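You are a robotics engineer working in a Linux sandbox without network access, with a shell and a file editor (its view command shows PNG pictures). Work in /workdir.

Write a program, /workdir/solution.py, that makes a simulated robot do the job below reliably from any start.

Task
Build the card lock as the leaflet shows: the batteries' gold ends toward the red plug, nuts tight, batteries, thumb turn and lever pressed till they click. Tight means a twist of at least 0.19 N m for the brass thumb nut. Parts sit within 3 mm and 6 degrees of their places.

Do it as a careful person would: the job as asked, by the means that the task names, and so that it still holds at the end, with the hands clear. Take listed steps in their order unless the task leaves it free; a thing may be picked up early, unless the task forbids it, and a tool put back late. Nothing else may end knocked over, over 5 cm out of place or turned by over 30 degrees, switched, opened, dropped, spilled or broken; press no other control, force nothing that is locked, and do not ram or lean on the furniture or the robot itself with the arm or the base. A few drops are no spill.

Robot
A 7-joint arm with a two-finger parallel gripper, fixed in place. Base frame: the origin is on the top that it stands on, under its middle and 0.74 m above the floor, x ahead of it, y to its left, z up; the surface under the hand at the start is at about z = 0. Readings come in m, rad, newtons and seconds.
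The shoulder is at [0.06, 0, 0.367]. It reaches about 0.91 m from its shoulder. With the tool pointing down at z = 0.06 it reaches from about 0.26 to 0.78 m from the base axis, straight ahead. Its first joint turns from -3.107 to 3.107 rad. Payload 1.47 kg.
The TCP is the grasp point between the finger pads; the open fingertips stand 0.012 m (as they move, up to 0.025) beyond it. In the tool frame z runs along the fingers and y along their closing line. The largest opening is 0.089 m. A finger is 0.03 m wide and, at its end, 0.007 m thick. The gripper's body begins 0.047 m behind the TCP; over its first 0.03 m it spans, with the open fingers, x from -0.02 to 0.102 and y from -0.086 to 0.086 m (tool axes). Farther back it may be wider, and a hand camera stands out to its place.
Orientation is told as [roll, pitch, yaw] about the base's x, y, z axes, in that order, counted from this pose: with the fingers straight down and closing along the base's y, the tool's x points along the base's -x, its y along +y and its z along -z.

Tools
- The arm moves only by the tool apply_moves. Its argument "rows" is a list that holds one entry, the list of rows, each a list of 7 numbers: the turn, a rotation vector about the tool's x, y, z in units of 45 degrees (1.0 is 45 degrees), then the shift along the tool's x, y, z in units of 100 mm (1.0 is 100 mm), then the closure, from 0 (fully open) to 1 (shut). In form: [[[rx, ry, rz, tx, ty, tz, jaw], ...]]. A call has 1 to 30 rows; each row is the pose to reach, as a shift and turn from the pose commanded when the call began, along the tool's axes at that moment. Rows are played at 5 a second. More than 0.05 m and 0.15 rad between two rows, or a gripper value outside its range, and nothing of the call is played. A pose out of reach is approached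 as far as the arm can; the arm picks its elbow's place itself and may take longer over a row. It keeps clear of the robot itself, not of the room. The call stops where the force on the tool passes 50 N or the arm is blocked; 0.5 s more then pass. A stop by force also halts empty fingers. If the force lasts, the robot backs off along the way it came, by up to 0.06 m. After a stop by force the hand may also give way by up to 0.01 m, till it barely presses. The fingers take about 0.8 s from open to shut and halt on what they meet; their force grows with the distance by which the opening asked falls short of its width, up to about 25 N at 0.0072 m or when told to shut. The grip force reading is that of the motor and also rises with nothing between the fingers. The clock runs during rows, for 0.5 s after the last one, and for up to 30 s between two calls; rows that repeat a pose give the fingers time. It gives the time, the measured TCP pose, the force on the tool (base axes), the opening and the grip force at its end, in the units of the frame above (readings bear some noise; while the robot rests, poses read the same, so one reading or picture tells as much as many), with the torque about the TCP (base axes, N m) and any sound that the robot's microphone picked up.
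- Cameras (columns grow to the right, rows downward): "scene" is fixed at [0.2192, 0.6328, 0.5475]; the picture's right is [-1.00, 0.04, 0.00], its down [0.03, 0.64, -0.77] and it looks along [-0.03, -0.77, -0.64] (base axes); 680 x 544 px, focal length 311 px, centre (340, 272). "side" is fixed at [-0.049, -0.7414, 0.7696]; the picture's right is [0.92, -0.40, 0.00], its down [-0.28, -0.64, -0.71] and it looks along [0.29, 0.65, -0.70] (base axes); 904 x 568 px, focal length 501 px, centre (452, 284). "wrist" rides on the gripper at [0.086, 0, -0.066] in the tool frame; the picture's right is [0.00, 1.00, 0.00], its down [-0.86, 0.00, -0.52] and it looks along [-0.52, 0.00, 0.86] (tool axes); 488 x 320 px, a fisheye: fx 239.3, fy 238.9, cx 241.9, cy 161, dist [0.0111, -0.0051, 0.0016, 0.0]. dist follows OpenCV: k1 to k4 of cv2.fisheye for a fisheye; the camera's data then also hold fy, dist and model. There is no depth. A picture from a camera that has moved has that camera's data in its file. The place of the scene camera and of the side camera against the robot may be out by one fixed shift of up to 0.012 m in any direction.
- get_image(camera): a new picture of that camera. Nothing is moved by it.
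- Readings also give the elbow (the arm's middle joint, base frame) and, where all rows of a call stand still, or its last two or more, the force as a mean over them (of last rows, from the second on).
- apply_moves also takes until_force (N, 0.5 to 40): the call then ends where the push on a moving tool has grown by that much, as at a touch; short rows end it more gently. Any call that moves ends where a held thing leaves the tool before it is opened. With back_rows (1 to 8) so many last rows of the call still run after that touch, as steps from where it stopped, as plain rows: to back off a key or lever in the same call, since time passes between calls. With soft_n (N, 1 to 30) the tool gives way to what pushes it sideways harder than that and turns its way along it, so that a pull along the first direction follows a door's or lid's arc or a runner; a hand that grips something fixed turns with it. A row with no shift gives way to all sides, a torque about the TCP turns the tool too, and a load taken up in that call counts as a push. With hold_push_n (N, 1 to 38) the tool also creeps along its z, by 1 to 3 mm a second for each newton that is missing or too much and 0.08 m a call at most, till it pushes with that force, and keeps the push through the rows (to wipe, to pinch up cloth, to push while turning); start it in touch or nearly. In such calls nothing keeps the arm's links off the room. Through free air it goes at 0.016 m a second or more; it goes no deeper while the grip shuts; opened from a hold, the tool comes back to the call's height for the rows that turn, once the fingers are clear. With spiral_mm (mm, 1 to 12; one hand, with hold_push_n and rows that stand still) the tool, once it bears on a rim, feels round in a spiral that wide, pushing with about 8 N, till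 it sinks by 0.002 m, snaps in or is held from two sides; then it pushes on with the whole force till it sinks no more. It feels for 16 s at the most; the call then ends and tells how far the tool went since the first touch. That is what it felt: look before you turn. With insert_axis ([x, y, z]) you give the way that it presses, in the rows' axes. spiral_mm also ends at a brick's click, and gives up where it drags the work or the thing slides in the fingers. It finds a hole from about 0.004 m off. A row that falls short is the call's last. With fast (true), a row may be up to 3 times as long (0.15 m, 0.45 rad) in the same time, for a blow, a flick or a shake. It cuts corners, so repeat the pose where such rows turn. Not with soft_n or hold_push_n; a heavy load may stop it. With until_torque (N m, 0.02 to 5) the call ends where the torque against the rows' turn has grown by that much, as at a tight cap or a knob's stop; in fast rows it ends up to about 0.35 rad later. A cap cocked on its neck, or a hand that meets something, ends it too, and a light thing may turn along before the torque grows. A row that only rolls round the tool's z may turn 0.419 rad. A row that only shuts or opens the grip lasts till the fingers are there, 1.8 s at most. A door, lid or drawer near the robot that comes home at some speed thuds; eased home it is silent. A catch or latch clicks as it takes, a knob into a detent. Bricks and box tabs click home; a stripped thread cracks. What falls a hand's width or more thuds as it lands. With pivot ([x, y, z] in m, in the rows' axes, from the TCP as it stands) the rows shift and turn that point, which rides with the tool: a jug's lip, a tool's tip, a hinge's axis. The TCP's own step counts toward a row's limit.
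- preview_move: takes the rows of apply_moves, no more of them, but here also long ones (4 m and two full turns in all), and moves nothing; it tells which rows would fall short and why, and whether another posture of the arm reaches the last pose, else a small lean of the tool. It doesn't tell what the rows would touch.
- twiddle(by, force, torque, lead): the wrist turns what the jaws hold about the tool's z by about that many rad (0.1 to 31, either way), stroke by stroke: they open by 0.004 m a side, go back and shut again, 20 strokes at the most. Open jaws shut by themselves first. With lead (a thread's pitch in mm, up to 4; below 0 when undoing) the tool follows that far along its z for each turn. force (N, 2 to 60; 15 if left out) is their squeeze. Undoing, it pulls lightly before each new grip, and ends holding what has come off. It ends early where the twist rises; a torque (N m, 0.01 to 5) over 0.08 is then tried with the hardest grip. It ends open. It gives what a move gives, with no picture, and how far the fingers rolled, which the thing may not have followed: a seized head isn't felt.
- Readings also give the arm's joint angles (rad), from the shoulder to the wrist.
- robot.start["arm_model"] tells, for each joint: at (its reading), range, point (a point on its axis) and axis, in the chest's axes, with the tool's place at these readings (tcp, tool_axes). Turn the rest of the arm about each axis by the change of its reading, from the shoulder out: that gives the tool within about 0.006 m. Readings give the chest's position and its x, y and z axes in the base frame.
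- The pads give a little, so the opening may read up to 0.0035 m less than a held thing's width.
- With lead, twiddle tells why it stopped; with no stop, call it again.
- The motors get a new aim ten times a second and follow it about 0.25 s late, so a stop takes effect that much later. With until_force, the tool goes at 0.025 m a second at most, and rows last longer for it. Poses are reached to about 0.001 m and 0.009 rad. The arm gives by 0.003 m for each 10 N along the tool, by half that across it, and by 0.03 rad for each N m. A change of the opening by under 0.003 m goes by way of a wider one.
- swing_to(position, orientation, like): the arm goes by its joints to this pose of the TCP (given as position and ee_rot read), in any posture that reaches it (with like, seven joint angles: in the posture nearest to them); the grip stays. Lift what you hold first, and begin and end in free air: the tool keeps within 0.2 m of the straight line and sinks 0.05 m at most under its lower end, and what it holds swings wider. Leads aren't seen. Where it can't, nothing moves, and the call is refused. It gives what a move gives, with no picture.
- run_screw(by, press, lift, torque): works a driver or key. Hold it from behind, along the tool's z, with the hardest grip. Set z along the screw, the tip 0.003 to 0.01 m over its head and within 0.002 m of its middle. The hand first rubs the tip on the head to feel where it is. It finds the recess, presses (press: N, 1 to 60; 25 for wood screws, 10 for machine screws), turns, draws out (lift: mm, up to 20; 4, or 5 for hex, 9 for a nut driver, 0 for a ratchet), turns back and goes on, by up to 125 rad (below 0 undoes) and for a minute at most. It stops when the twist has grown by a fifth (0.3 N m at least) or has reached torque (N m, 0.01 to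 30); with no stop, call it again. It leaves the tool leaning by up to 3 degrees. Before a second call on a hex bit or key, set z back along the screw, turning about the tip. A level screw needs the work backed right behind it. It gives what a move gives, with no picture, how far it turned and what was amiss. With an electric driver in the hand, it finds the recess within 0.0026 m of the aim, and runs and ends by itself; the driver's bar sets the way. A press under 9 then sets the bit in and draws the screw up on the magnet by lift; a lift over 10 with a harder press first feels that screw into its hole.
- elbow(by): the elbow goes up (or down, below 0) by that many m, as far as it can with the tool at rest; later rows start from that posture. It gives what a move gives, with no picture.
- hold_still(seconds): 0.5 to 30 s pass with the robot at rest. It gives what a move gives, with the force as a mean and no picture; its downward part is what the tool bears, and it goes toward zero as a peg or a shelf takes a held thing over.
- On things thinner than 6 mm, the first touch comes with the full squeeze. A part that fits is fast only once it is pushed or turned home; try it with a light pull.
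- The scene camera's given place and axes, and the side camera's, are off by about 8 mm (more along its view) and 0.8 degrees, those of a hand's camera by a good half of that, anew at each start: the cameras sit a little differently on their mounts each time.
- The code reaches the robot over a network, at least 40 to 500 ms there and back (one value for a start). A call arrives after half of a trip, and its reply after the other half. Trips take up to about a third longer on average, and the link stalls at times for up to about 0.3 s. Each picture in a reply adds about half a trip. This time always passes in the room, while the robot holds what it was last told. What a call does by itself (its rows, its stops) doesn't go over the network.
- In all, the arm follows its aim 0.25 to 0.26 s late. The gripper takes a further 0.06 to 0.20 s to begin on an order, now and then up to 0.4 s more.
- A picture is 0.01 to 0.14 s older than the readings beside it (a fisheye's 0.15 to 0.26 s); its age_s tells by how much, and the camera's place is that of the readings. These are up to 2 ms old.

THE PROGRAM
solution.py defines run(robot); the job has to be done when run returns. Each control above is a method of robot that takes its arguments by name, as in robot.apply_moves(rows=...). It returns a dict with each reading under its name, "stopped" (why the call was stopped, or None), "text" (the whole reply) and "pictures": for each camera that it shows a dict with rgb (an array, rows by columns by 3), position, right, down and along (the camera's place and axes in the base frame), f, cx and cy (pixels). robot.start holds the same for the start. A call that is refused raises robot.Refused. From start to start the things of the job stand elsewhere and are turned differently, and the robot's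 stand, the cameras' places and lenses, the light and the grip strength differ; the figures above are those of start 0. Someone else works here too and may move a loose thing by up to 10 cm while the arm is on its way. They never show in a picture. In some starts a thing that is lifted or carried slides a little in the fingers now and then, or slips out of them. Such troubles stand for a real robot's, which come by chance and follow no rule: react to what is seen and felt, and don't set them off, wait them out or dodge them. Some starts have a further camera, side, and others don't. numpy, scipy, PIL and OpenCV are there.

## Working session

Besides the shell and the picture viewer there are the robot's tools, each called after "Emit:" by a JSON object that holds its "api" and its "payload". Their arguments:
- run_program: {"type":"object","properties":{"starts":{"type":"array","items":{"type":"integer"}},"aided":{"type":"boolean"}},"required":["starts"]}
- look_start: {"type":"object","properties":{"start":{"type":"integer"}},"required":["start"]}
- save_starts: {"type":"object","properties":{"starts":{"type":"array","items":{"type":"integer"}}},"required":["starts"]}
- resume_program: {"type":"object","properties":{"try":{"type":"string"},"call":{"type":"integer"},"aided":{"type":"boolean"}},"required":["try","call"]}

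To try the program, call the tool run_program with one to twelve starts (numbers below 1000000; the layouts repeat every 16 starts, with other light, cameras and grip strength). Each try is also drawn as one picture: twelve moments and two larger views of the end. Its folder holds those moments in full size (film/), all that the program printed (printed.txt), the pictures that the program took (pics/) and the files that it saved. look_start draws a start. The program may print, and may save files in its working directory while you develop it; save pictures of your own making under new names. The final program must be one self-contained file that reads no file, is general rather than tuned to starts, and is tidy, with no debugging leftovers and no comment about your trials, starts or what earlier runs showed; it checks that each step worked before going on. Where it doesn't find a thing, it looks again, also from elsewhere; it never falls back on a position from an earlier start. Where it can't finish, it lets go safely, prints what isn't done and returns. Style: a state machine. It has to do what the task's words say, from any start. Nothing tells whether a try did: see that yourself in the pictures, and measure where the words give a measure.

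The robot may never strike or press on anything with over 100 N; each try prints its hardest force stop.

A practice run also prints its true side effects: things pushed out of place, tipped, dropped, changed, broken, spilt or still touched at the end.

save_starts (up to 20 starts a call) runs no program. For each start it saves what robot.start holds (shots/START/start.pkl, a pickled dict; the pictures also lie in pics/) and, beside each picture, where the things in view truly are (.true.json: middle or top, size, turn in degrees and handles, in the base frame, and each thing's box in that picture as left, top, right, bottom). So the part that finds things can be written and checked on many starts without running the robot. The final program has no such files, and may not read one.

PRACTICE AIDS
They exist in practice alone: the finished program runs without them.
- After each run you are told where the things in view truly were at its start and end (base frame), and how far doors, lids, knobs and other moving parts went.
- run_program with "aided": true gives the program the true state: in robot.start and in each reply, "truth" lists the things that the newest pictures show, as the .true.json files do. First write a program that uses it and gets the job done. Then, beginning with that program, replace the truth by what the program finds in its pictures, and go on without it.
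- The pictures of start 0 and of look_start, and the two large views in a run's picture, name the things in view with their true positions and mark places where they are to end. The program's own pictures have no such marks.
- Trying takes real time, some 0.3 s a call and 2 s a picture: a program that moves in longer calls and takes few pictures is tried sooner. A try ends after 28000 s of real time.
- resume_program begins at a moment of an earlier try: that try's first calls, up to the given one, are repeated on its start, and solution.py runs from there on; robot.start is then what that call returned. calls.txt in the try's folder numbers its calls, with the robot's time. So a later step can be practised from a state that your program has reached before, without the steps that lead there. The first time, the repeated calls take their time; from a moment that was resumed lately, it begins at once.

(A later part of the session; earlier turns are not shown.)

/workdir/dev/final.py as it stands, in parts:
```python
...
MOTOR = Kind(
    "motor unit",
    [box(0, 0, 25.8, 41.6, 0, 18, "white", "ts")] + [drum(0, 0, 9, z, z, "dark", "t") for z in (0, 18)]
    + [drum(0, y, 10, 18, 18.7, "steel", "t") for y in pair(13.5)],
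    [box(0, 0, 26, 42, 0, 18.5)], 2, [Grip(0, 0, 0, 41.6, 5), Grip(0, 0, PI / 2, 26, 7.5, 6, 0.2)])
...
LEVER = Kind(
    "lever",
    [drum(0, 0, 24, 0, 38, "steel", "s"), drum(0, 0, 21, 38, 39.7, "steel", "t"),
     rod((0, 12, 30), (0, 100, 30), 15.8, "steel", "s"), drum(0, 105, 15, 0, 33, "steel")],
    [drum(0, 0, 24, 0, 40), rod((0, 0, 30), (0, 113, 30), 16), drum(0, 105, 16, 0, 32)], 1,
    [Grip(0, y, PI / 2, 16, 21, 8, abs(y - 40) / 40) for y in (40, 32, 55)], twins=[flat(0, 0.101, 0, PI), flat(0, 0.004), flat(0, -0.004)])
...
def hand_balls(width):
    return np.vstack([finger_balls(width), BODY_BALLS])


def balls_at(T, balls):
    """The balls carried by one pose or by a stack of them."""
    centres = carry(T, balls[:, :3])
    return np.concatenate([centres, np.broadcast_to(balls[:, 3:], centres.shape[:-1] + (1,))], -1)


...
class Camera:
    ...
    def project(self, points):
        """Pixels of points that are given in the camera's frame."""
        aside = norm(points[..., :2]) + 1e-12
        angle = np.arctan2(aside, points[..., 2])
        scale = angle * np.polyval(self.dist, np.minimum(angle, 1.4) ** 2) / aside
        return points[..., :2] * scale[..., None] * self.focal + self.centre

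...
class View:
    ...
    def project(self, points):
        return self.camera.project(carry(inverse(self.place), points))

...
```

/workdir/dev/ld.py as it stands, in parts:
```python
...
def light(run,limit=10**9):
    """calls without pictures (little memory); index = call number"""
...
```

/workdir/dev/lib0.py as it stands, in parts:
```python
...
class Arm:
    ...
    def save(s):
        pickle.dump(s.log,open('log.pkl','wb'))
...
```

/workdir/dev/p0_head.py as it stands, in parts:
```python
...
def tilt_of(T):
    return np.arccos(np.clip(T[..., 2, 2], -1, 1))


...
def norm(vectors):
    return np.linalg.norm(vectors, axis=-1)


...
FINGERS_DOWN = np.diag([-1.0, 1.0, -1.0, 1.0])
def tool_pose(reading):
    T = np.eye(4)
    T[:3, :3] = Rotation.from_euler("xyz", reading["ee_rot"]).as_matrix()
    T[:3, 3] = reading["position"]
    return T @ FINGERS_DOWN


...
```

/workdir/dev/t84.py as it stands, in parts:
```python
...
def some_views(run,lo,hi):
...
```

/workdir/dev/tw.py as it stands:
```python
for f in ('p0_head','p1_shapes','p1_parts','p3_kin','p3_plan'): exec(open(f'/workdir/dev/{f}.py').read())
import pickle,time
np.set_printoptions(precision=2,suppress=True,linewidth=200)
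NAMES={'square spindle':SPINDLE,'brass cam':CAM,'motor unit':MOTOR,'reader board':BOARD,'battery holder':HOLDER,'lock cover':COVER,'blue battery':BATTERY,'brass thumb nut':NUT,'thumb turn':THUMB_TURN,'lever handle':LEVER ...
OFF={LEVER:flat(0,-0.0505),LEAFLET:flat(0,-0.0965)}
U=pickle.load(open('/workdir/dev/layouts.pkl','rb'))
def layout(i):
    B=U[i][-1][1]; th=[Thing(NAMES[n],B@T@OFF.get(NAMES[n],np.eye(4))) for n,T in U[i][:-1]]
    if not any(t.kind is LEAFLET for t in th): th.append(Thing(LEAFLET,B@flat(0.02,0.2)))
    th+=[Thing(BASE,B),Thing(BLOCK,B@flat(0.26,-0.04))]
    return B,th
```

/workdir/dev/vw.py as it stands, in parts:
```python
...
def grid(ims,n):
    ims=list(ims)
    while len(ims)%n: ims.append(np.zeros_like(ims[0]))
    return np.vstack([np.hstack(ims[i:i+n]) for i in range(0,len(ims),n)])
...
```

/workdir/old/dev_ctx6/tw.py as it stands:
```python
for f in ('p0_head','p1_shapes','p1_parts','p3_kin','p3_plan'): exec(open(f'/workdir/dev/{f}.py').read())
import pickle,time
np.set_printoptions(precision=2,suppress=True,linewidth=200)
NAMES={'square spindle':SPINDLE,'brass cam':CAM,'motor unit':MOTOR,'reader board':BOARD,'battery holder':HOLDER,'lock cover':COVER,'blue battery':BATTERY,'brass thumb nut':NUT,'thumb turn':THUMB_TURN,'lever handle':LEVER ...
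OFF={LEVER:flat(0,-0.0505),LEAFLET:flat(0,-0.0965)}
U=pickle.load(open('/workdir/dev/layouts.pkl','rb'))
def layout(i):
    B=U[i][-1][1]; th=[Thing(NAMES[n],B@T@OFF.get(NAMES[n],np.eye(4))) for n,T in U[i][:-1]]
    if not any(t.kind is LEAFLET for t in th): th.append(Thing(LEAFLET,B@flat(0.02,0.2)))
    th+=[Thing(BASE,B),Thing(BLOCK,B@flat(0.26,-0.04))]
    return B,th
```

Emit:
{"api": "run_program", "payload": {"starts": [80,83], "aided": true}}

```text
start 80: the program ran to its end; ended at 1503 s after 815 calls; force stops 0; side effects: none; picture: runs/032_start80/film.png
truly, at the start (base frame, m): square spindle middle [0.236, -0.31, 0.027], turned -90.0 degrees; brass cam middle [0.211, -0.373, 0.006], turned 2.0 degrees; motor unit middle [0.146, -0.501, 0.009], turned -99.0 degrees; reader board middle [0.28, 0.424, 0.007], turned 78.0 degrees; battery holder middle [0.198, 0.288, 0.009], turned 173.0 degrees; lock cover middle [0.419, -0.046, 0.014], turned -93.0 degrees; blue battery middle [0.479, 0.322, 0.007], turned 132.0 degrees; blue battery middle [0.44, 0.17, 0.007], turned -67.0 degrees; blue battery middle [0.084, 0.323, 0.007], turned -54.0 degrees; blue battery middle [0.187, 0.188, 0.007], turned 134.0 degrees; brass thumb nut middle [0.328, 0.155, 0.007], turned 45.0 degrees; brass thumb nut middle [0.152, -0.114, 0.007], turned -12.0 degrees; thumb turn middle [0.224, -0.471, 0.014], turned -150.0 degrees; lever handle middle [0.4, -0.387, 0.02], turned -128.0 degrees; leaflet middle [0.598, -0.005, 0.133], turned -90.0 degrees
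truly, at the end (base frame, m): square spindle middle [0.236, -0.31, 0.027], turned -90.0 degrees; brass cam middle [0.211, -0.373, 0.006], turned 2.0 degrees; motor unit middle [0.281, 0.431, 0.009], turned -61.0 degrees; reader board middle [0.135, -0.3, 0.007], turned -135.0 degrees; battery holder middle [0.059, -0.55, 0.009], turned -45.0 degrees; lock cover middle [0.418, -0.049, 0.014], turned -94.0 degrees; blue battery middle [0.218, 0.4, 0.007], turned -21.0 degrees; blue battery middle [0.411, 0.168, 0.007], turned -79.0 degrees; blue battery middle [0.112, 0.428, 0.007], turned -32.0 degrees; blue battery middle [0.239, 0.195, 0.007], turned 101.0 degrees; brass thumb nut middle [0.486, -0.349, 0.007], turned -94.0 degrees; brass thumb nut middle [0.152, -0.114, 0.007], turned -12.0 degrees; thumb turn middle [0.484, 0.351, 0.014], turned 90.0 degrees; lever handle middle [0.374, 0.414, 0.02], turned 135.0 degrees; leaflet middle [0.598, -0.005, 0.133], turned -90.0 degrees
Setback: dropped on purpose
recovered nut
Setback: dropped on purpose
recovered battery
Setback: dropped on purpose
recovered reader board
Setback: dropped on purpose
recovered battery holder
Setback: the part slipped out of the fingers
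Setback: dropped on purpose
recovered thumb turn
Setback: dropped on purpose
Setback: the part slipped out of the fingers
Setback: no way to put the lever down
Setback: no way to put the lever down
recovered lever
Setback: dropped on purpose
TIME CAP
Not done: motor unit not fitted, spindle not fitted, cam not fitted, cover not fitted

start 83: the program ran to its end; ended at 1510 s after 782 calls; force stops 0; side effects: none; picture: runs/032_start83/film.png
truly, at the start (base frame, m): square spindle middle [0.236, -0.46, 0.027], turned -90.0 degrees; brass cam middle [0.078, -0.255, 0.006], turned -167.0 degrees; motor unit middle [0.373, -0.617, 0.009], turned 157.0 degrees; reader board middle [0.466, 0.139, 0.007], turned -113.0 degrees; battery holder middle [0.201, 0.065, 0.009], turned -63.0 degrees; lock cover middle [0.429, -0.218, 0.014], turned -89.0 degrees; blue battery middle [0.425, 0.3, 0.007], turned -115.0 degrees; blue battery middle [0.316, 0.264, 0.007], turned -76.0 degrees; blue battery middle [0.166, 0.203, 0.007], turned -68.0 degrees; blue battery middle [0.288, 0.326, 0.007], turned -140.0 degrees; brass thumb nut middle [0.367, 0.229, 0.007], turned 53.0 degrees; brass thumb nut middle [0.132, -0.39, 0.007], turned 144.0 degrees; thumb turn middle [0.272, -0.601, 0.014], turned -159.0 degrees; lever handle middle [0.346, -0.439, 0.02], turned 17.0 degrees; leaflet middle [0.597, -0.222, 0.133], turned -89.0 degrees
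truly, at the end (base frame, m): square spindle middle [0.236, -0.46, 0.027], turned -90.0 degrees; brass cam middle [0.078, -0.255, 0.006], turned -167.0 degrees; motor unit middle [0.11, -0.576, 0.009], turned -90.0 degrees; reader board middle [0.486, 0.15, 0.007], turned -135.0 degrees; battery holder middle [0.06, -0.45, 0.009], turned 135.0 degrees; lock cover middle [0.429, -0.218, 0.014], turned -89.0 degrees; blue battery middle [0.425, 0.3, 0.007], turned -115.0 degrees; blue battery middle [0.398, 0.287, 0.007], turned -74.0 degrees; blue battery middle [0.166, 0.203, 0.007], turned -68.0 degrees; blue battery middle [0.288, 0.326, 0.007], turned -140.0 degrees; brass thumb nut middle [0.367, 0.229, 0.007], turned 53.0 degrees; brass thumb nut middle [0.132, -0.39, 0.007], turned 144.0 degrees; thumb turn middle [0.584, 0.175, 0.014], turned 135.0 degrees; lever handle middle [0.346, -0.439, 0.02], turned 17.0 degrees
Setback: dropped on purpose
recovered battery holder
Setback: dropped on purpose
recovered reader board
Setback: dropped on purpose
Setback: the part slipped out of the fingers
recovered thumb turn
Setback: dropped on purpose
TIME CAP
Not done: motor unit not fitted, battery not fitted, lever not fitted, spindle not fitted, nut not fitted, cam not fitted, cover not fitted
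```

```bash
cd /workdir; cat dev/sh.sh; for r in 032_start80 032_start83; do echo == $r; grep -E "DROP|found|pinch|RECOVERED|GAVE|SETBACK|hunt .* t[0-9]+0 " runs/$r/log.txt | cut -c1-200; done
```

```text
# compact log: sh.sh RUN [from-pattern]
sed -n "/${2:-.}/,\$p" /workdir/runs/$1/log.txt | grep -v "^    #.*d\[\|^    #[0-9]* t[0-9]* z[0-9.]* F\[[^]]*\] w[0-9.]* *$" | sed 's/ r[0-9]*$//; s/array//; s/the force on the tool changed by.*/TOUCH/; s/  */ /g' | awk '/^#/{printf "%s %s|",$1,$2; next} {print ""; print}' | cut -c1-${3:-260}
== 032_start80
  DROP nut [238. 141.  93.] 10.0
  SETBACK dropped on purpose
    found [85d v-250 e-36 c0.14 d0.24] [-187.   36.   10.] n 6 next [0d v-682 e-21 c0.17 d0.00] TRUE (0, array([159.6, 251.5,   3.2]))
#92 hunt nut t170 r133
    found [90d v955 e116 c0.89 d0.00] [202. 229.  12.] n 3 next [180d v914 e22 c0.53 d0.00] TRUE (90, array([0.7, 1.5, 0.2]))
    pinch w10 cost 3.5 lean [17. 57.] lands 33.0
    pinch w10 cost 3.5 lean [17. 57.] lands 33.0
    found [0d v1341 e100 c0.92 d0.00] [257. 258.   8.] n 3 next [171d v1392 e53 c0.67 d0.17] TRUE (0, array([ 0.2,  0.1, -0. ]))
  RECOVERED nut
  DROP battery [-397.   88.  122.] 55.0
  SETBACK dropped on purpose
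    found [0d v1666 e153 c1.02 d0.00] [-450.  -58.    7.] n 3 next [90d v170 e-7 c0.36 d0.00] TRUE (177, array([-0.2, -0.1, -0. ]))
  RECOVERED battery
  DROP reader board [ 65. 147. 108.] 24.0
  SETBACK dropped on purpose
#265 hunt reader board t470 r317
    found [0d v2147 e288 c0.96 d0.00] [ 74. 144.  30.] n 3 next [180d v2151 e9 c0.50 d0.00] TRUE (0, array([ 0.5,  0.3, -0. ]))
  RECOVERED reader board
  DROP battery holder [381. 110.  97.] 9.0
  SETBACK dropped on purpose
    found [0d v12759 e605 c0.86 d0.00] [401. 106.   6.] n 3 next [180d v10925 e179 c0.73 d0.00] TRUE (0, array([ 0.3,  0. , -0.7]))
  RECOVERED battery holder
  SETBACK the part slipped out of the fingers
    found [113d v1685 e120 c0.88 d0.15] [448. -82.  11.] n 3 next [90d v1722 e73 c0.72 d0.00] TRUE (113, array([-2.5, -1.1,  1.3]))
    pinch w32 cost 4.0 lean [23. 63.] lands 28.0
    pinch w32 cost 4.0 lean [23. 63.] lands 28.0
#424 hunt thumb turn t770 r562
    found [0d v1051 e126 c0.83 d0.00] [424.  -4.  14.] n 3 next [116d v1198 e18 c0.53 d0.00] TRUE (0, array([ 0.1, -0.1,  0.2]))
  DROP thumb turn [-297.   70.  119.] 16.0
  SETBACK dropped on purpose
#453 begin_hunt thumb turn t820 r600
    found [113d v1631 e156 c0.97 d0.15] [-292.   70.   14.] n 3 next [90d v1557 e66 c0.69 d0.00] TRUE (113, array([ 2.4, -2.4,  2. ]))
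    pinch w32 cost 2.8 lean [57. 33.] lands 23.0
    pinch w32 cost 2.8 lean [57. 33.] lands 23.0
    found [0d v1203 e143 c0.89 d0.00] [-385.  235.   14.] n 3 next [98d v1272 e10 c0.52 d0.00] TRUE (0, array([ 0.6, -0.3,  0.2]))
  RECOVERED thumb turn
  DROP lever [-220.  152.  121.] 30.0
  SETBACK dropped on purpose
    found [90d v6801 e237 c0.89 d0.00] [-242.  172.   10.] n 3 next [179d v4425 e71 c0.63 d0.00] TRUE (90, array([-1. ,  0.4,  2. ]))
    pinch w24 cost 3.1 lean [36. 50.] lands 10.0
    pinch w24 cost 3.1 lean [36. 50.] lands 10.0
    found [90d v6770 e223 c0.86 d0.00] [332.  82.  10.] n 3 next [0d v4043 e-13 c0.46 d0.00] TRUE (90, array([-0.2, -1.2,  2. ]))
    pinch w16 cost 2.5 lean [10. 68.] lands 12.0
    pinch w16 cost 2.5 lean [10. 68.] lands 12.0
    found [90d v6694 e216 c0.86 d0.00] [-371.  -89.   10.] n 3 next [0d v3881 e-19 c0.45 d0.00] TRUE (90, array([ 0.4, -0.3,  2. ]))
    pinch w16 cost 2.5 lean [ 5. 68.] lands 19.0
    pinch w16 cost 2.5 lean [ 5. 68.] lands 19.0
    found [90d v6833 e197 c0.81 d0.00] [-318. -114.   10.] n 3 next [179d v4152 e-1 c0.50 d0.00] TRUE (90, array([0.1, 1.4, 2. ]))
    pinch w24 cost 3.3 lean [11. 63.] lands 19.0
    pinch w24 cost 3.3 lean [11. 63.] lands 19.0
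  SETBACK the part slipped out of the fingers
    found [90d v5320 e214 c0.85 d0.00] [-431. -244.   10.] n 3 next [0d v3385 e-20 c0.43 d0.00] TRUE (90, array([0. , 0.1, 2. ]))
    pinch w16 cost 2.7 lean [16. 68.] lands 7.0
    pinch w16 cost 2.7 lean [16. 68.] lands 7.0
    found [10d v4587 e171 c0.75 d0.15] [-303.  -60.   25.] n 3 next [43d v4268 e119 c0.63 d0.15] TRUE (0, array([ 2.4, -0.4,  1.4]))
    pinch w16 cost 0.8 lean [12.  3.] lands 0.0
    pinch w16 cost 0.8 lean [12.  3.] lands 0.0
  SETBACK no way to put the lever down
    pinch w16 cost 0.8 lean [12.  3.] lands 0.0
  SETBACK no way to put the lever down
    pinch w16 cost 0.8 lean [12.  3.] lands 0.0
    found [0d v5334 e243 c0.83 d0.00] [-501.   55.   24.] n 3 next [179d v3289 e89 c0.60 d0.00] TRUE (0, array([ 0.6, -0.3, -0. ]))
  RECOVERED lever
  DROP motor unit [-448.  -11.  104.] 23.0
  SETBACK dropped on purpose
== 032_start83
    pinch w14 cost 0.8 lean [2. 2.] lands 0.0
    pinch w14 cost 0.8 lean [2. 2.] lands 0.0
    found [0d v13153 e448 c0.76 d0.00] [ 301. -167.    6.] n 3 next [180d v9992 e207 c0.75 d0.00] TRUE (0, array([-0.1,  0. , -0.7]))
  DROP battery holder [-35.  31. 132.] 38.0
  SETBACK dropped on purpose
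    found [153d v19781 e154 c0.60 d0.15] [-20.  69.  37.] n 6 next [21d v18394 e-51 c0.46 d0.15] TRUE (35, array([-2.9, -0.3, -4.9]))
    pinch w53 cost 4.6 lean [ 2. 61.] lands 90.0
    pinch w53 cost 4.6 lean [ 2. 61.] lands 90.0
    found [0d v13885 e499 c0.79 d0.00] [ 230. -211.    6.] n 3 next [180d v10173 e252 c0.81 d0.00] TRUE (0, array([ 0.3,  0. , -0.7]))
  RECOVERED battery holder
  DROP reader board [-290.  145.  138.] 20.0
  SETBACK dropped on purpose
#198 hunt reader board t370 r270
    found [97d v177 e11 c0.44 d0.55] [-368. -138.   48.] n 3 next [127d v87 e-19 c0.28 d0.00] TRUE (0, array([-289.5,   73. ,   42.1]))
    found [0d v2830 e204 c0.84 d0.00] [-296.  153.    3.] n 3 next [180d v1382 e33 c0.63 d0.00] TRUE (0, array([-0.4,  0.6, -0. ]))
  RECOVERED reader board
  DROP thumb turn [-36. 182. 100.] 24.0
  SETBACK dropped on purpose
#278 hunt thumb turn t500 r355
    found [116d v-86 e-41 c0.23 d0.00] [-419.  -95.   10.] n 3 next [72d v-153 e-28 c0.25 d0.00] TRUE (113, array([-298.1,  409.9,    2.3]))
#290 hunt thumb turn t520 r374
    found [98d v-508 e-71 c0.09 d0.00] [-544.    3.   11.] n 3 next [116d v-279 e-76 c0.09 d0.00] TRUE (113, array([-196.8,  535.1,    1. ]))
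#299 hunt thumb turn t540 r391
    found [128d v-294 e-36 c0.22 d0.15] [-515.   29.   11.] n 3 next [98d v-279 e-40 c0.21 d0.00] TRUE (113, array([-175.5,  509.4,    2.5]))
    found [90d v-499 e-56 c0.15 d0.00] [-457.   22.   11.] n 3 next [116d v-288 e-66 c0.14 d0.00] TRUE (113, array([-180. ,  451.6,   -0. ]))
#317 hunt thumb turn t580 r425
    found [98d v1716 e111 c0.81 d0.00] [ -7. 204.  11.] n 3 next [128d v1922 e64 c0.71 d0.18] TRUE (113, array([1.7, 0.2, 1. ]))
    pinch w34 cost 5.5 lean [ 5. 13.] lands 90.0
    pinch w34 cost 5.5 lean [ 5. 13.] lands 90.0
    found [111d v1587 e119 c0.85 d0.15] [250. 159.  11.] n 3 next [90d v1650 e32 c0.60 d0.00] TRUE (113, array([ 0.6, -2.4,  2.4]))
    pinch w32 cost 3.3 lean [27. 63.] lands 22.0
    pinch w32 cost 3.3 lean [27. 63.] lands 22.0
    found [90d v1844 e88 c0.77 d0.00] [-416.  -22.   11.] n 3 next [116d v1602 e-16 c0.48 d0.00] TRUE (90, array([-2.8,  2.1, -0. ]))
    pinch w32 cost 1.6 lean [30. 62.] lands 0.0
    pinch w32 cost 1.6 lean [30. 62.] lands 0.0
  SETBACK the part slipped out of the fingers
    found [114d v1543 e92 c0.78 d0.15] [-394.   68.   12.] n 3 next [90d v1579 e22 c0.58 d0.00] TRUE (113, array([-2.1, -0.9,  3.3]))
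    pinch w32 cost 2.8 lean [35. 63.] lands 16.0
    pinch w32 cost 2.8 lean [35. 63.] lands 16.0
    found [0d v1186 e88 c0.76 d0.00] [-307.  284.   14.] n 3 next [180d v1069 e5 c0.52 d0.00] TRUE (0, array([0.6, 0.1, 0.2]))
  RECOVERED thumb turn
  DROP motor unit [120. 111.  82.] 22.0
  SETBACK dropped on purpose
    found [180d v5784 e268 c1.01 d0.00] [174.  91.   9.] n 6 next [0d v5749 e202 c0.82 d0.00] TRUE (180, array([-0.2, -0.3,  0.2]))
    pinch w42 cost 5.2 lean [26. 64.] lands 90.0
    pinch w42 cost 5.2 lean [26. 64.] lands 90.0
    found [90d v2420 e92 c0.74 d0.00] [ 375. -141.   13.] n 3 next [156d v2423 e54 c0.64 d0.15] TRUE (90, array([-0.4,  0.4, -0. ]))
    pinch w42 cost 1.2 lean [57. 33.] lands 0.0
    pinch w42 cost 1.2 lean [57. 33.] lands 0.0
#562 hunt motor unit t1060 r798
    found [180d v3162 e140 c0.87 d0.00] [ 349. -141.    9.] n 3 next [0d v3174 e106 c0.74 d0.00] TRUE (180, array([-0.5, -0.2,  0.2]))
    pinch w42 cost 5.3 lean [23. 67.] lands 90.0
    pinch w42 cost 5.3 lean [23. 67.] lands 90.0
    found [98d v2416 e117 c0.80 d0.15] [ 375. -240.   14.] n 3 next [62d v2214 e69 c0.67 d0.15] TRUE (90, array([2. , 0.6, 0.7]))
    pinch w42 cost 1.3 lean [33. 65.] lands 0.0
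    pinch w42 cost 1.3 lean [33. 65.] lands 0.0
    found [180d v3184 e189 c1.01 d0.00] [ 350. -140.    9.] n 3 next [0d v3078 e145 c0.83 d0.00] TRUE (180, array([-0.2,  0.5,  0.2]))
    pinch w26 cost 5.1 lean [28. 62.] lands 90.0
    pinch w26 cost 5.1 lean [28. 62.] lands 90.0
    found [90d v1648 e129 c0.80 d0.00] [ 375. -116.   21.] n 3 next [180d v1802 e-13 c0.43 d0.00] TRUE (90, array([ 0.4,  0.3, -0. ]))
    pinch w27 cost 1.1 lean [32. 58.] lands 0.0
    pinch w27 cost 1.1 lean [32. 58.] lands 0.0
    found [180d v3023 e193 c1.06 d0.00] [ 376. -166.    9.] n 3 next [0d v3020 e145 c0.84 d0.00] TRUE (180, array([0.1, 0.4, 0.2]))
    pinch w26 cost 5.2 lean [22. 68.] lands 90.0
    pinch w26 cost 5.2 lean [22. 68.] lands 90.0
    found [90d v1695 e119 c0.79 d0.00] [ 375. -140.   21.] n 3 next [0d v1754 e-31 c0.39 d0.00] TRUE (90, array([ 0.4, -0.2, -0. ]))
    pinch w27 cost 1.1 lean [26. 64.] lands 0.0
    pinch w27 cost 1.1 lean [26. 64.] lands 0.0
    found [180d v3052 e181 c1.02 d0.00] [ 374. -203.    9.] n 3 next [0d v3042 e137 c0.83 d0.00] TRUE (180, array([ 0.3, -0.2,  0.2]))
    pinch w26 cost 5.0 lean [30. 60.] lands 90.0
    pinch w26 cost 5.0 lean [30. 60.] lands 90.0
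    found [90d v1736 e122 c0.80 d0.00] [ 376. -190.   21.] n 3 next [180d v1718 e-47 c0.34 d0.00] TRUE (90, array([ 0.6,  0.2, -0. ]))
    pinch w26 cost 1.1 lean [30. 60.] lands 0.0
    pinch w26 cost 1.1 lean [30. 60.] lands 0.0
```

```bash
cd /workdir; cat dev/p2_stray.py; cat dev/ld.py dev/t84.py | head -70
```

```text
# ---------------------------------------------------------------- finding a part that has fallen, however it lies

LEVEL, FREE = np.array([1, 1, 0, 0, 0, 1]), np.ones(6)  # the ways in which a pose may vary
Guess = namedtuple("Guess", "T votes edges certainty doubt")  # the edges are those that the views show, less those they don't


def change_in(view, earlier):
    """How plainly each pixel differs from a view taken earlier from the same place (0 to 1)."""
    pixels = earlier.project(view.ground(0.06))
    old, kernel = sample(earlier.tones, pixels), np.ones((3, 3))
    new = view.tones - np.median((view.tones - old)[view.free], 0)
    beyond = np.maximum(new - cv2.dilate(old, kernel), cv2.erode(old, kernel) - new).clip(0)
    return ramp(norm(beyond * [1.5, 1.2, 1]), 0.04, 0.14)


class Evidence:
    """A view as it bears on a lost part: how much better each of its paints explains a pixel than what is known does."""

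    def __init__(self, kind, view, scene, earlier=None):
        self.view, self.paints = view, sorted({solid.paint or "mirror" for solid in kind.looks} | {"mirror"})
        ground, eye = view.ground(0.0), view.eye
        is_free = ndimage.binary_erosion(view.free, iterations=7) & ~hidden(ground, eye, STAND, -4 * MM)
        self.depth = is_free * norm(ground - eye)
        known, on_lock = np.zeros((2,) + self.depth.shape)
        for thing in scene.everything():
            inside = hidden(ground, eye, thing.hull(), -3 * MM)
            points, colours = ground[inside], view.colours[inside]
            for solid in thing.looks():
                self.depth[inside] = np.minimum(self.depth[inside], solid.entry(eye, points) * norm(points - eye))
                is_near = solid.entry(eye, points, -3 * MM) < 1
                known[inside] = np.maximum(known[inside], colours @ PAINTS[solid.paint or "steel"] * is_near)
            on_lock[inside] += thing is scene.base or thing in scene.fitted
        self.votes = view.colours @ np.float32([PAINTS[paint] for paint in self.paints]).T
        self.votes -= self.votes.clip(0) * known.clip(0, 1)[..., None]
        self.news = (self.votes[..., [paint not in ("dark", "mirror") for paint in self.paints]].max(-1) > 0.55) & (known < 0.3)
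        if earlier:
            change = np.where(on_lock, 1.4 * change_in(view, earlier) - 0.5, 0)
            self.votes, self.news = self.votes + change[..., None], np.where(on_lock, change > 0.2, self.news)
        self.votes = cv2.GaussianBlur(self.votes, (0, 0), 0.7)

    def clues(self):
        """The patches that nothing known explains: the area and the middle of each."""
        eye = self.view.eye
        spots = eye + unit(self.view.ground(0.0) - eye) * (self.depth[..., None] - 0.008)
        mask = self.news & (self.depth > 0) & (self.depth < min(0.6, 2.2 * eye[2]))
        return blobs(self.view, spots, cv2.morphologyEx(mask.astype(np.uint8), cv2.MORPH_OPEN, np.ones((3, 3))))


class Locator:
    """Fits the full pose of a part near a point: first by the votes of the colours, then by its edges."""

    def __init__(self, kind, point, evidence, solids, rng):
        self.kind, self.point, self.evidence, self.solids, self.rng = kind, point, evidence, solids, rng
        skin = skin_of(kind.looks, kind.radius / 20)
        picks = np.searchsorted(skin.areas.cumsum() / skin.areas.sum(), (np.arange(400) + rng.random(400)) / 401)
        self.points, self.normals, _, self.paints = (column[picks] for column in skin)
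        self.ways = unit(CUBE[CUBE.any(1)][:, None] + 0.4 * CUBE[::2]).reshape(-1, 3)
        self.shown = np.array([(self.normals @ way).clip(0) * ~hidden(self.points, 2 * way, kind.looks, 0.2 * MM)
                               for way in self.ways]) * skin.areas.sum() / len(picks)
        grid = level_grid(point, 0.0, 2 * MM, 60)
        self.floor = (1 - painted(solids, point + UP, grid)[1].clip(0, 1)).astype(np.float32) * (1 + point[2])

    def floor_at(self, points):
        """The height of what is known to be there."""
        return sample(self.floor, (points[..., :2] - self.point[:2]) / (2 * MM) + 60, cv2.INTER_NEAREST)

    def votes(self, poses):
        """For a stack of poses: the votes for each, and the most that they could be."""
        points, total, most = carry(poses, self.points), 0, 1e-9
        mirrors = np.isin(self.paints, SHINY) & (poses[:, 2, :3] @ self.normals.T < 0.6)
        layers = np.where(mirrors, self.evidence[0].paints.index("mirror"), np.searchsorted(self.evidence[0].paints, self.paints))
        for evidence in self.evidence:
            view = evidence.view
            ways = np.einsum("nij,ni->nj", poses[:, :3, :3], view.eye - points.mean(1))
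            column, row = np.moveaxis(view.project(points).round().clip(0, view.camera.size - 1).astype(int), -1, 0)
            areas = self.shown[(ways @ self.ways.T).argmax(1)] * (norm(points - view.eye) < evidence.depth[row, column] + 0.004)
            total += (areas * evidence.votes[row, column, layers]).sum(1)
            most += (areas * np.where(mirrors, 0.4, 1)).sum(1)
        sunk = ((self.floor_at(points) - points[..., 2] - MM).clip(0, 0.01) / 0.01).mean(1)
        return total - 3 * sunk * self.shown.sum(1).mean() * len(self.evidence), most

    def climb(self, poses, ways, keep):
        """The best few of these poses once each has wandered uphill in the votes."""
        sizes, counts = np.geomspace(1, 0.07, 16), np.geomspace(len(poses), keep, 16).round().astype(int)
        for size, count in zip(sizes, counts):
            steps = self.rng.normal(size=(len(poses), 16, 6)) * ways * size * np.repeat([0.004 + 0.2 * self.kind.radius, 0.4], 3)
            steps[:, 0], steps[:, 1::3, 3:] = 0, 0
            trials = np.tile(np.eye(4), steps.shape[:2] + (1, 1))
            trials[..., :3, :3] = Rotation.from_rotvec(steps[..., 3:].reshape(-1, 3)).as_matrix().reshape(-1, 16, 3, 3) @ poses[:, None, :3, :3]
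            trials[..., :3, 3] = carry(poses, [self.kind.middle]) + steps[..., :3] - trials[..., :3, :3] @ self.kind.middle
            votes = self.votes(trials.reshape(-1, 4, 4))[0].reshape(-1, 16)
            poses = trials[np.arange(len(trials)), votes.argmax(1)][np.argsort(-votes.max(1))[:count]]
        return poses

    def judge(self, T, ways, doubt=0.0):
        """The pose fitted to the edges, with what speaks for and against it."""
        frame = pose(carry(T, self.kind.middle))
        looks = [Solid(inverse(frame) @ T @ solid.T, solid.half, solid.is_round, solid.paint, "tsb" if solid.half[2] > MM else "t")
                 for solid in self.kind.looks]
        slack = ways * np.repeat([0.003, 0.15], 3)
        fit = refine(looks, frame, [evidence.view for evidence in self.evidence], slack, (4, 3, 2, 1.5), self.solids)
        T = fit.T @ inverse(frame) @ T
        points = carry(T, self.kind.shell.points)
        gaps = points[:, 2] - self.floor_at(points)
        doubt += 100 * (max(0, -points[:, 2].min() - 1.5 * MM) + np.clip(gaps.min() - 2 * MM, 0, 0.004))
        return self.weigh(T, fit, doubt)

    def weigh(self, T, fit, doubt=0.0):
        (votes,), (most,) = self.votes(T[None])
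        return Guess(self.kind.righted(T), votes, fit.count * (fit.match - 0.35), fit.match + 0.2 * np.clip(votes / most, -1, 1), doubt)

    def best(self, seats):
        """The likeliest pose: on one of these seats, lying flat in one of its rests, or any other way."""
        kind, rests, guesses = self.kind, {}, [self.judge(seat, FREE * 0.3) for seat in seats]
        for rest in map(kind.standing, kind.rests):
            x, y, z = kind.righted(rest)[2, :3]
            around = wrap(np.arctan2(y, x) + 0.01, 2 * PI / kind.repeats) * np.hypot(x, y) * (not kind.is_round)
            rests[round(5 * z), round(3 * around)] = rest
        for rest, height in itertools.product(rests.values(), {0.0, round(float(self.floor_at(self.point)), 3)}):
            seeds = np.array([flat(*self.point[:2], height, yaw) @ rest for yaw in np.arange(8) * PI / 4])
            guesses.append(self.judge(self.climb(seeds, LEVEL, 1)[0], LEVEL))
        seeds = [pose(self.point, turn) @ pose(-kind.middle) for turn in Rotation.random(30, self.rng).as_rotvec()]
        guesses += [self.judge(T, FREE, 0.15) for T in self.climb(np.array(seeds + [guess.T for guess in guesses]), FREE, 6)]
        merits = np.array([(guess.votes, guess.edges) for guess in guesses])
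        merits = (merits / merits.max(0).clip(1e-6)) @ [1, 0.8] - [guess.doubt for guess in guesses]
        return guesses[merits.argmax()]
import pickle,glob
def calls(run):
    f=open(glob.glob(f'/workdir/runs/{run}*/calls.pkl')[0] if not run.startswith('/') else run+'/calls.pkl','rb'); out=[]
    while True:
        try: out.append(pickle.load(f))
        except Exception: return out
def light(run,limit=10**9):
    """calls without pictures (little memory); index = call number"""
    f=open(glob.glob(f'/workdir/runs/{run}*/calls.pkl')[0],'rb'); out=[]
    while len(out)<limit:
        try: c=pickle.load(f)
        except Exception: break
        if c[0]!='state' and isinstance(c[2],dict): c[2]['pictures']=bool(c[2].get('pictures')); out.append(c)
    return out
exec(open('/workdir/dev/t71.py').read().split("if __name__")[0])
def some_views(run,lo,hi):
    f=open(f'/workdir/runs/{run}/calls.pkl','rb'); c=pickle.load(f); cam=Camera(c[2]); last=c[2]; n=0; V=[]
    while n<hi:
        try: name,kw,r,tag,_=pickle.load(f)
        except Exception: break
        if name=='state': cam.mount,cam.table_tone=r['mount'],r['tone']; continue
        if not isinstance(r,dict): continue
        n+=1
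        if 'position' in r: last=r
        if name=='get_image' and n>=lo:
            v=View(cam,r['pictures']['wrist']['rgb'],tool_pose(last),last['grip_width']); v.tag=tag; v.index=n
            v.truth=[(NAMES[t['name']],tpose(t),t) for t in r.get('truth') or [] if t['name'] in NAMES]; V.append(v)
    return V
if 't84' in sys.argv[0]:
    run='029_start65'; V=some_views(run,337,421); job=snap(run,367,'begin_hunt'); ims=[]; old=[v for v in V if v.tag[0]=='verify']
    for v in V:
        if v.tag[0] in('hunt','begin_hunt'):
            e=Evidence(BATTERY,v,job.scene,min(old,key=lambda o:norm(o.eye-v.eye)) if v.tag[0]=='begin_hunt' else None); job.clues=[]; job.note_clues(e)
            im=np.ascontiguousarray(v.rgb).copy(); im[e.news&(e.depth>0)]=(255,0,255)
            for c in job.clues: cv2.circle(im,tuple(v.project(c).astype(int)),14,(0,255,0),2)
            print(v.index,v.tag[0],[(c*1e3).round() for c in job.clues]); ims.append(im)
    save('a',grid(ims[:12],3))
```

```bash
cd /workdir; sed -n '/DROP lever/,/RECOVERED lever/p' runs/032_start80/log.txt | grep -v found | cut -c1-150 | head -90
```

```text
  DROP lever [-220.  152.  121.] 30.0
  SETBACK dropped on purpose
#547 recover lever t1002 r724
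#549 begin_hunt lever t1006 r726
#560 hunt lever t1024 r737
#560 inspect lever t1024 r737
#569 choose lever t1042 r748
#572 approach lever t1058 r762
    pinch w24 cost 3.1 lean [36. 50.] lands 10.0
#576 take lever t1064 r764
#579 set_down lever t1068 r767
    pinch w24 cost 3.1 lean [36. 50.] lands 10.0
    #586 t1084 z35.1 F[-0. -0. -1.] w23.6 TOUCH 
#589 hunt lever t1089 r779
#589 inspect lever t1089 r779
#600 choose lever t1107 r792
#602 approach lever t1122 r804
    pinch w16 cost 2.5 lean [10. 68.] lands 12.0
#606 take lever t1128 r806
#609 set_down lever t1132 r809
    pinch w16 cost 2.5 lean [10. 68.] lands 12.0
    #614 t1143 z40.6 F[-1. -0.  1.] w16.0 TOUCH 
#617 hunt lever t1147 r821
#617 inspect lever t1147 r821
#628 choose lever t1163 r833
#630 approach lever t1178 r844
    pinch w16 cost 2.5 lean [ 5. 68.] lands 19.0
#634 take lever t1184 r847
#637 set_down lever t1188 r850
    pinch w16 cost 2.5 lean [ 5. 68.] lands 19.0
    #641 t1197 z40.0 F[ 1.  1. -0.] w16.1 TOUCH 
#644 hunt lever t1202 r859
#644 inspect lever t1202 r859
#655 choose lever t1217 r871
#657 approach lever t1233 r883
    pinch w24 cost 3.3 lean [11. 63.] lands 19.0
#661 take lever t1238 r886
#664 set_down lever t1243 r889
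    pinch w24 cost 3.3 lean [11. 63.] lands 19.0
    #668 t1254 z237.0 F[-0.  1.  0.] w0.3 the held thing left the tool; the commanded pose is now the measured one {'heard': 'thud, thud'}
  SETBACK the part slipped out of the fingers
#668 recover lever t1254 r900
#669 begin_hunt lever t1256 r900
#679 hunt lever t1271 r911
#683 hunt lever t1278 r915
#683 inspect lever t1278 r915
#692 choose lever t1290 r925
#694 approach lever t1303 r935
    pinch w16 cost 2.7 lean [16. 68.] lands 7.0
#698 take lever t1309 r938
#701 set_down lever t1313 r940
    pinch w16 cost 2.7 lean [16. 68.] lands 7.0
#708 hunt lever t1326 r949
#708 inspect lever t1326 r949
#719 choose lever t1344 r964
#721 approach lever t1361 r979
    pinch w16 cost 0.8 lean [12.  3.] lands 0.0
#725 take lever t1367 r981
#728 set_down lever t1372 r984
    pinch w16 cost 0.8 lean [12.  3.] lands 0.0
  SETBACK no way to put the lever down
#728 recover lever t1372 r987
#728 set_down lever t1372 r987
    pinch w16 cost 0.8 lean [12.  3.] lands 0.0
  SETBACK no way to put the lever down
#728 recover lever t1372 r990
#728 set_down lever t1372 r990
    pinch w16 cost 0.8 lean [12.  3.] lands 0.0
    #733 t1384 z46.0 F[-0. -1.  0.] w15.6 TOUCH 
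#736 hunt lever t1388 r998
#736 inspect lever t1388 r998
#746 choose lever t1401 r1009
#748 approach lever t1408 r1011
#756 take lever t1418 r1019
#759 bring lever t1422 r1022
  RECOVERED lever
```

```bash
cd /workdir/dev; cat > t90.py <<'E'
exec(open('/workdir/dev/p0_head.py').read()); exec(open('/workdir/dev/ld.py').read())
import sys
np.set_printoptions(precision=1,suppress=True,linewidth=200)
run,name=sys.argv[1:3]; C=light(run)
for lo,hi in zip(*[iter(map(int,sys.argv[3:]))]*2):
    for n in range(lo,hi+1):
        nm,kw,r,tag,_=C[n]
        if 'position' not in r: continue
        T=tool_pose(r); tr=[t for t in r.get('truth') or [] if name in t['name']]; t=min(tr,key=lambda t:norm(T[:3,3]-t['centre']),default=None)
        print(n,tag[0],nm[:5],T[:3,3]*1e3,'lean',np.degrees(tilt_of(T@FINGERS_DOWN)).round(),'w',round(r['grip_width']*1e3,1),np.array(r['ft_force']),t and (t['tilt'],np.array(t['foot_top_z'])*1e3,T[:3,:3].T@(t['centre']-T[:3,3])*1e3),r.get('heard',''))
    print()
E
python3 t90.py 032_start80 lever 576 590 606 618 634 645 698 709 | cut -c1-190
```

```text
576 approach apply [435.3 237.8  33.5] lean 36.0 w 32.1 [-0.6  0.7 -0.9] (90, array([-4., 25.]), array([20.2, 50.8, 17.9])) 
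577 take apply [435.4 237.7  33.6] lean 36.0 w 23.8 [-0.2 -0.9  0.9] (90, array([-4., 24.]), array([20.1, 50.8, 17.9])) 
578 take apply [445.9 238.7  50.2] lean 36.0 w 23.8 [-0.4  0.3 -0.7] (90, array([12., 41.]), array([20.3, 50.8, 17.2])) 
579 take apply [468.7 241.6  81.9] lean 36.0 w 23.8 [ 0.5  0.7 -1.1] (90, array([44., 73.]), array([20.1, 50.6, 18.3])) 
580 set_down swing [468.  241.9 342.3] lean 36.0 w 23.8 [ 0.1 -0.1  0. ] (90, array([303., 333.]), array([21.1, 49.9, 18.2])) 
581 set_down swing [344.5 167.8 241.8] lean 36.0 w 23.8 [-0.7 -0.1 -2. ] (90, array([203., 233.]), array([20.4, 49.8, 18. ])) 
582 set_down swing [475.4 -96.  246.7] lean 43.0 w 23.6 [ 0.5  0.  -0.7] (72, array([138., 256.]), array([20.8, 50.3, 18.2])) 
583 set_down swing [ 311.6 -421.3  239.6] lean 50.0 w 23.6 [-0.3  0.  -1.3] (12, array([202., 266.]), array([22. , 49.9, 22.2])) 
584 set_down swing [ 312.8 -421.7   79.4] lean 50.0 w 23.6 [ 0.  -0.2 -1.5] (12, array([ 41., 106.]), array([21.8, 49.7, 21.6])) 
585 set_down apply [ 313.1 -420.7   38.9] lean 50.0 w 23.6 [ 1.3 -0.5 -1.2] (12, array([ 1., 66.]), array([21.4, 49.5, 21.9])) 
586 set_down apply [ 311.7 -421.6   35.1] lean 50.0 w 23.6 [-0.1 -0.4 -0.6] (12, array([-1., 62.]), array([22.1, 49.8, 22.3])) 
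587 set_down apply [ 311.8 -421.6   35.3] lean 50.0 w 31.9 [0.7 0.3 0.6] (90, array([-4., 24.]), array([13.3, 51.8, 42.9])) 
588 set_down apply [ 312.8 -429.1   42. ] lean 50.0 w 31.9 [-0.3 -0.3 -0.6] (90, array([-4., 24.]), array([12.8, 51.2, 53. ])) 
589 set_down apply [ 312.3 -458.5   67.8] lean 50.0 w 31.9 [-0.5  0.4  0.3] (90, array([-4., 24.]), array([13. , 52. , 92.4])) 
590 inspect apply [ 312.3 -458.4   67.7] lean 50.0 w 88.7 [-0.4  0.  -0.8] (90, array([-4., 24.]), array([12.9, 51.9, 92.4])) 

606 approach apply [ 344.  -372.3   31.9] lean 10.0 w 23.1 [-0.3 -0.4  0.5] (90, array([-4., 24.]), array([-17.6, -10.3,  25. ])) 
607 take apply [ 344.2 -372.6   32.2] lean 10.0 w 16.0 [ 0.7 -0.8  0.6] (90, array([-4., 25.]), array([-17.4,  -9.9,  25.2])) 
608 take apply [ 344.4 -370.6   51.4] lean 10.0 w 16.0 [ 0.8  0.6 -1.5] (90, array([15., 44.]), array([-17.2,  -9.9,  25.4])) 
609 take apply [ 339.2 -363.6   89.9] lean 10.0 w 16.0 [ 0.  -0.3 -1.1] (90, array([53., 82.]), array([-17.5, -10. ,  24.9])) 
610 set_down swing [ 455.1 -186.3  159.8] lean 9.0 w 16.0 [-0.2  0.1 -1.4] (73, array([103., 161.]), array([-17.1, -10.3,  25.2])) 
611 set_down swing [465.3  28.8 249.8] lean 28.0 w 16.0 [-0.2 -0.4 -0.9] (55, array([184., 257.]), array([-16.7,  -9.9,  24.7])) 
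612 set_down swing [206.9 328.   85.1] lean 68.0 w 16.0 [ 0.2 -0.9 -1. ] (13, array([43., 90.]), array([-17.1,  -9.8,  24.7])) 
613 set_down apply [207.3 327.6  45. ] lean 68.0 w 16.0 [-0.3  1.2 -1.5] (13, array([ 3., 50.]), array([-17.6,  -9.6,  24.8])) 
614 set_down apply [207.1 327.6  40.6] lean 68.0 w 16.0 [-1.2 -0.5  0.7] (13, array([-1., 46.]), array([-17.4, -10.3,  24.9])) 
615 set_down apply [206.6 327.2  41.7] lean 68.0 w 22.5 [-0.6 -1.1  3.9] (9, array([-1., 43.]), array([-17.5, -12.9,  23.8])) 
616 set_down apply [215.  333.7  44.2] lean 68.0 w 23.1 [-0.1  0.5  0.3] (90, array([-4., 28.]), array([-14.7, -19.3,  39. ])) 
617 set_down apply [242.7 356.7  58.4] lean 68.0 w 23.1 [ 0.9 -0.6 -0.4] (90, array([-4., 25.]), array([-14.4, -20.8,  78.4])) 
618 inspect apply [242.6 356.7  58.2] lean 68.0 w 88.9 [ 0.   0.3 -0.1] (90, array([-4., 25.]), array([-14.3, -20.7,  78.3])) 

634 approach apply [183.3 313.6  28.9] lean 5.0 w 23.5 [ 0.   0.3 -0.3] (90, array([-4., 25.]), array([ -7. , -11.1,  19.1])) 
635 take apply [183.3 313.4  29. ] lean 5.0 w 16.1 [-0.2 -0.2  0.7] (90, array([-4., 25.]), array([ -6.7, -10.4,  19.2])) 
636 take apply [182.  312.9  49.4] lean 5.0 w 16.1 [ 0.1  0.8 -0.4] (90, array([16., 45.]), array([-7.2, -9.6, 19.5])) 
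637 take apply [178.6 312.4  88.5] lean 5.0 w 16.1 [ 0.2  0.2 -1.7] (90, array([55., 84.]), array([ -7. , -10.2,  19.6])) 
638 set_down swing [182.8 302.  160.3] lean 34.0 w 16.1 [ 0.1  0.3 -0.5] (55, array([107., 169.]), array([ -7.6, -10.2,  18.8])) 
639 set_down swing [160.6 290.5  84.8] lean 68.0 w 16.1 [ 0.1  0.3 -1.1] (19, array([43., 93.]), array([-6.8, -9.9, 19.5])) 
640 set_down apply [160.5 290.6  44.7] lean 68.0 w 16.1 [-0.2  0.4 -2.2] (19, array([ 3., 53.]), array([-6.7, -9.8, 19.5])) 
641 set_down apply [160.2 289.3  40. ] lean 68.0 w 16.1 [ 1.2  0.9 -0.1] (19, array([-2., 48.]), array([ -7.2, -10.2,  19.4])) 
642 set_down apply [160.3 288.3  41.5] lean 68.0 w 22.5 [-0.1 -2.8  7. ] (90, array([-4., 24.]), array([ -6.1, -21.6,  29.7])) 
643 set_down apply [160.8 299.   43.6] lean 68.0 w 24.2 [-0.2 -0.3 -0.2] (90, array([-4., 24.]), array([ -6.9, -19.7,  40.2])) 
644 set_down apply [159.4 335.4  58.4] lean 68.0 w 23.7 [0.4 0.  0.2] (90, array([-4., 24.]), array([ -6.9, -19.6,  79.6])) 
645 inspect apply [159.6 335.5  58.4] lean 68.0 w 88.8 [0.  0.3 0.2] (90, array([-4., 24.]), array([ -7.1, -19.6,  79.6])) 

698 approach apply [ 29.4 364.8  33. ] lean 17.0 w 25.0 [ 0.   0.5 -0.1] (90, array([-4., 25.]), array([ 9.1,  9.9, 25.6])) 
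699 take apply [ 29.5 364.8  33.1] lean 16.0 w 16.2 [-0.2  0.9  0. ] (90, array([-4., 24.]), array([ 8.2,  9.4, 25.5])) 
700 take apply [ 24.9 363.8  53.2] lean 16.0 w 16.2 [ 0.6 -0.4 -1.3] (90, array([16., 45.]), array([ 8.5,  9.1, 25.5])) 
701 take apply [ 13.5 359.8  91. ] lean 16.0 w 16.2 [ 0.3 -0.2 -0.5] (90, array([54., 82.]), array([ 8.2,  9.4, 25.4])) 
702 set_down swing [197.6 322.8 159.8] lean 38.0 w 16.2 [-0.1  0.1 -0.8] (63, array([ 87., 179.]), array([ 8.2,  9.5, 25.3])) 
703 set_down swing [232.1 258.8  85.8] lean 68.0 w 16.2 [ 0.3 -0.3 -0.6] (8, array([44., 89.]), array([ 8.2,  9.4, 25.8])) 
704 set_down apply [232.6 258.4  45.6] lean 68.0 w 16.2 [ 0.3 -0.7 -1.1] (8, array([ 4., 49.]), array([ 8.1,  9.4, 25.1])) 
705 set_down apply [231.9 257.6  40.7] lean 68.0 w 16.2 [ 0.1 -0.6  0.4] (8, array([-1., 44.]), array([ 8.2,  9.5, 25.4])) 
706 set_down apply [231.4 256.7  41.5] lean 68.0 w 23.6 [-1.6 -3.   8.6] (2, array([ 0., 41.]), array([ 8. , 13.4, 23. ])) 
707 set_down apply [237.1 264.9  43.3] lean 68.0 w 25.3 [-0.7 -0.1  0.8] (0, array([ 0., 40.]), array([ 8.2, 12.4, 30.8])) 
708 set_down apply [259.2 296.2  57.6] lean 68.0 w 25.3 [ 0.4  0.4 -0.8] (0, array([ 0., 40.]), array([ 7.8, 11.4, 71.7])) 
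709 inspect apply [259.3 296.3  57.7] lean 68.0 w 88.5 [ 0.6 -0.4  0.7] (0, array([ 0., 40.]), array([ 7.8, 11.4, 71.8])) 
```

```bash
cd /workdir/dev; cat > t91.py <<'E'
exec(open('/workdir/dev/tw.py').read()); exec(open('/workdir/dev/ld.py').read())
C=light('032_start80')
for n in (614,615,616,641,642,643,705,706,707):
    r=C[n][2]; T=tool_pose(r); w=r['grip_width']; B=balls_at(T,hand_balls(w)); h=B[:,2]-B[:,3]; k=h.argsort()[:3]
    print(n,round(w*1e3,1),r['ft_force'],r['wrist_torque'],h[k]*1e3,hand_balls(w)[k[0]]*1e3, T[2,:3])
    F,M=np.array(r['ft_force']),np.array(r['wrist_torque'])
    if F[2]>3: print('    line of force through (tool)',T[:3,:3].T@(np.cross(F,M)/(F@F))*1e3)
E
python3 t91.py
```

```text
614 16.0 [-1.2, -0.5, 0.7] [0.08, 0.05, 0.01] [ 6.45  6.57 12.32] [  4.   -34.   -36.01  16.  ] [-0.01  0.93 -0.37]
615 22.5 [-0.6, -1.1, 3.9] [0.09, -0.15, -0.02] [ 4.7   4.81 12.14] [  4.   -37.25 -36.05  16.  ] [-0.01  0.93 -0.38]
    line of force through (tool) [  7.25  -4.81 -42.05]
616 23.1 [-0.1, 0.5, 0.3] [-0.03, 0.0, 0.0] [ 6.78  6.9  14.28] [  4.   -37.55 -36.06  16.  ] [-0.02  0.93 -0.37]
641 16.1 [1.2, 0.9, -0.1] [-0.01, 0.13, 0.03] [ 5.75  6.11 11.77] [ -4.   -34.05 -36.01  16.  ] [ 0.04  0.93 -0.37]
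642 22.5 [-0.1, -2.8, 7.0] [0.32, 0.04, 0.06] [ 4.59  4.94 12.23] [ -4.   -37.25 -36.05  16.  ] [ 0.04  0.92 -0.38]
    line of force through (tool) [ -6.41  -0.28 -42.76]
643 24.2 [-0.2, -0.3, -0.2] [-0.03, -0.01, 0.02] [ 5.63  5.99 13.51] [ -4.   -38.1  -36.09  16.  ] [ 0.04  0.93 -0.37]
705 16.2 [0.1, -0.6, 0.4] [-0.02, -0.09, 0.02] [ 6.49  6.85 12.59] [  4.    34.1  -36.01  16.  ] [-0.04 -0.93 -0.38]
706 23.6 [-1.6, -3.0, 8.6] [0.34, -0.21, 0.01] [ 4.14  4.48 12.06] [  4.    37.8  -36.08  16.  ] [-0.04 -0.92 -0.38]
    line of force through (tool) [  3.28   0.42 -43.05]
707 25.3 [-0.7, -0.1, 0.8] [-0.01, 0.0, -0.03] [ 4.74  5.09 12.82] [  4.    38.65 -36.13  16.  ] [-0.04 -0.93 -0.37]
```

```bash
cd /workdir/dev; cat > t92.py <<'E'
exec(open('/workdir/dev/t84.py').read())
def crop(v,p,r=45,s=4):
    c=v.project(p).astype(int); im=cv2.getRectSubPix(np.ascontiguousarray(v.rgb),(2*r,2*r),(float(c[0]),float(c[1]))); return cv2.resize(im,None,fx=s,fy=s,interpolation=cv2.INTER_CUBIC)
ims=[]
V=[v for v in some_views('032_start83',500,720) if v.tag[0]=='inspect']
for v in V[:12]:
    t=[t for k,T,t in v.truth if k is MOTOR]
    if t: ims.append(crop(v,np.array(t[0]['centre']),40,3)); print(v.index,t[0]['tilt'])
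V=[v for v in some_views('032_start80',560,630) if v.tag[0]=='inspect']
for v in V[:4]:
    t=[t for k,T,t in v.truth if k is LEVER]
    if t: ims.append(crop(v,np.array(t[0]['centre']),80,1.5))
save('a',grid(ims,4))
E
timeout 300 python3 t92.py
```

```text
512 180
515 180
518 180
539 90
542 90
545 90
567 180
570 180
573 180
594 90
597 90
600 90
```

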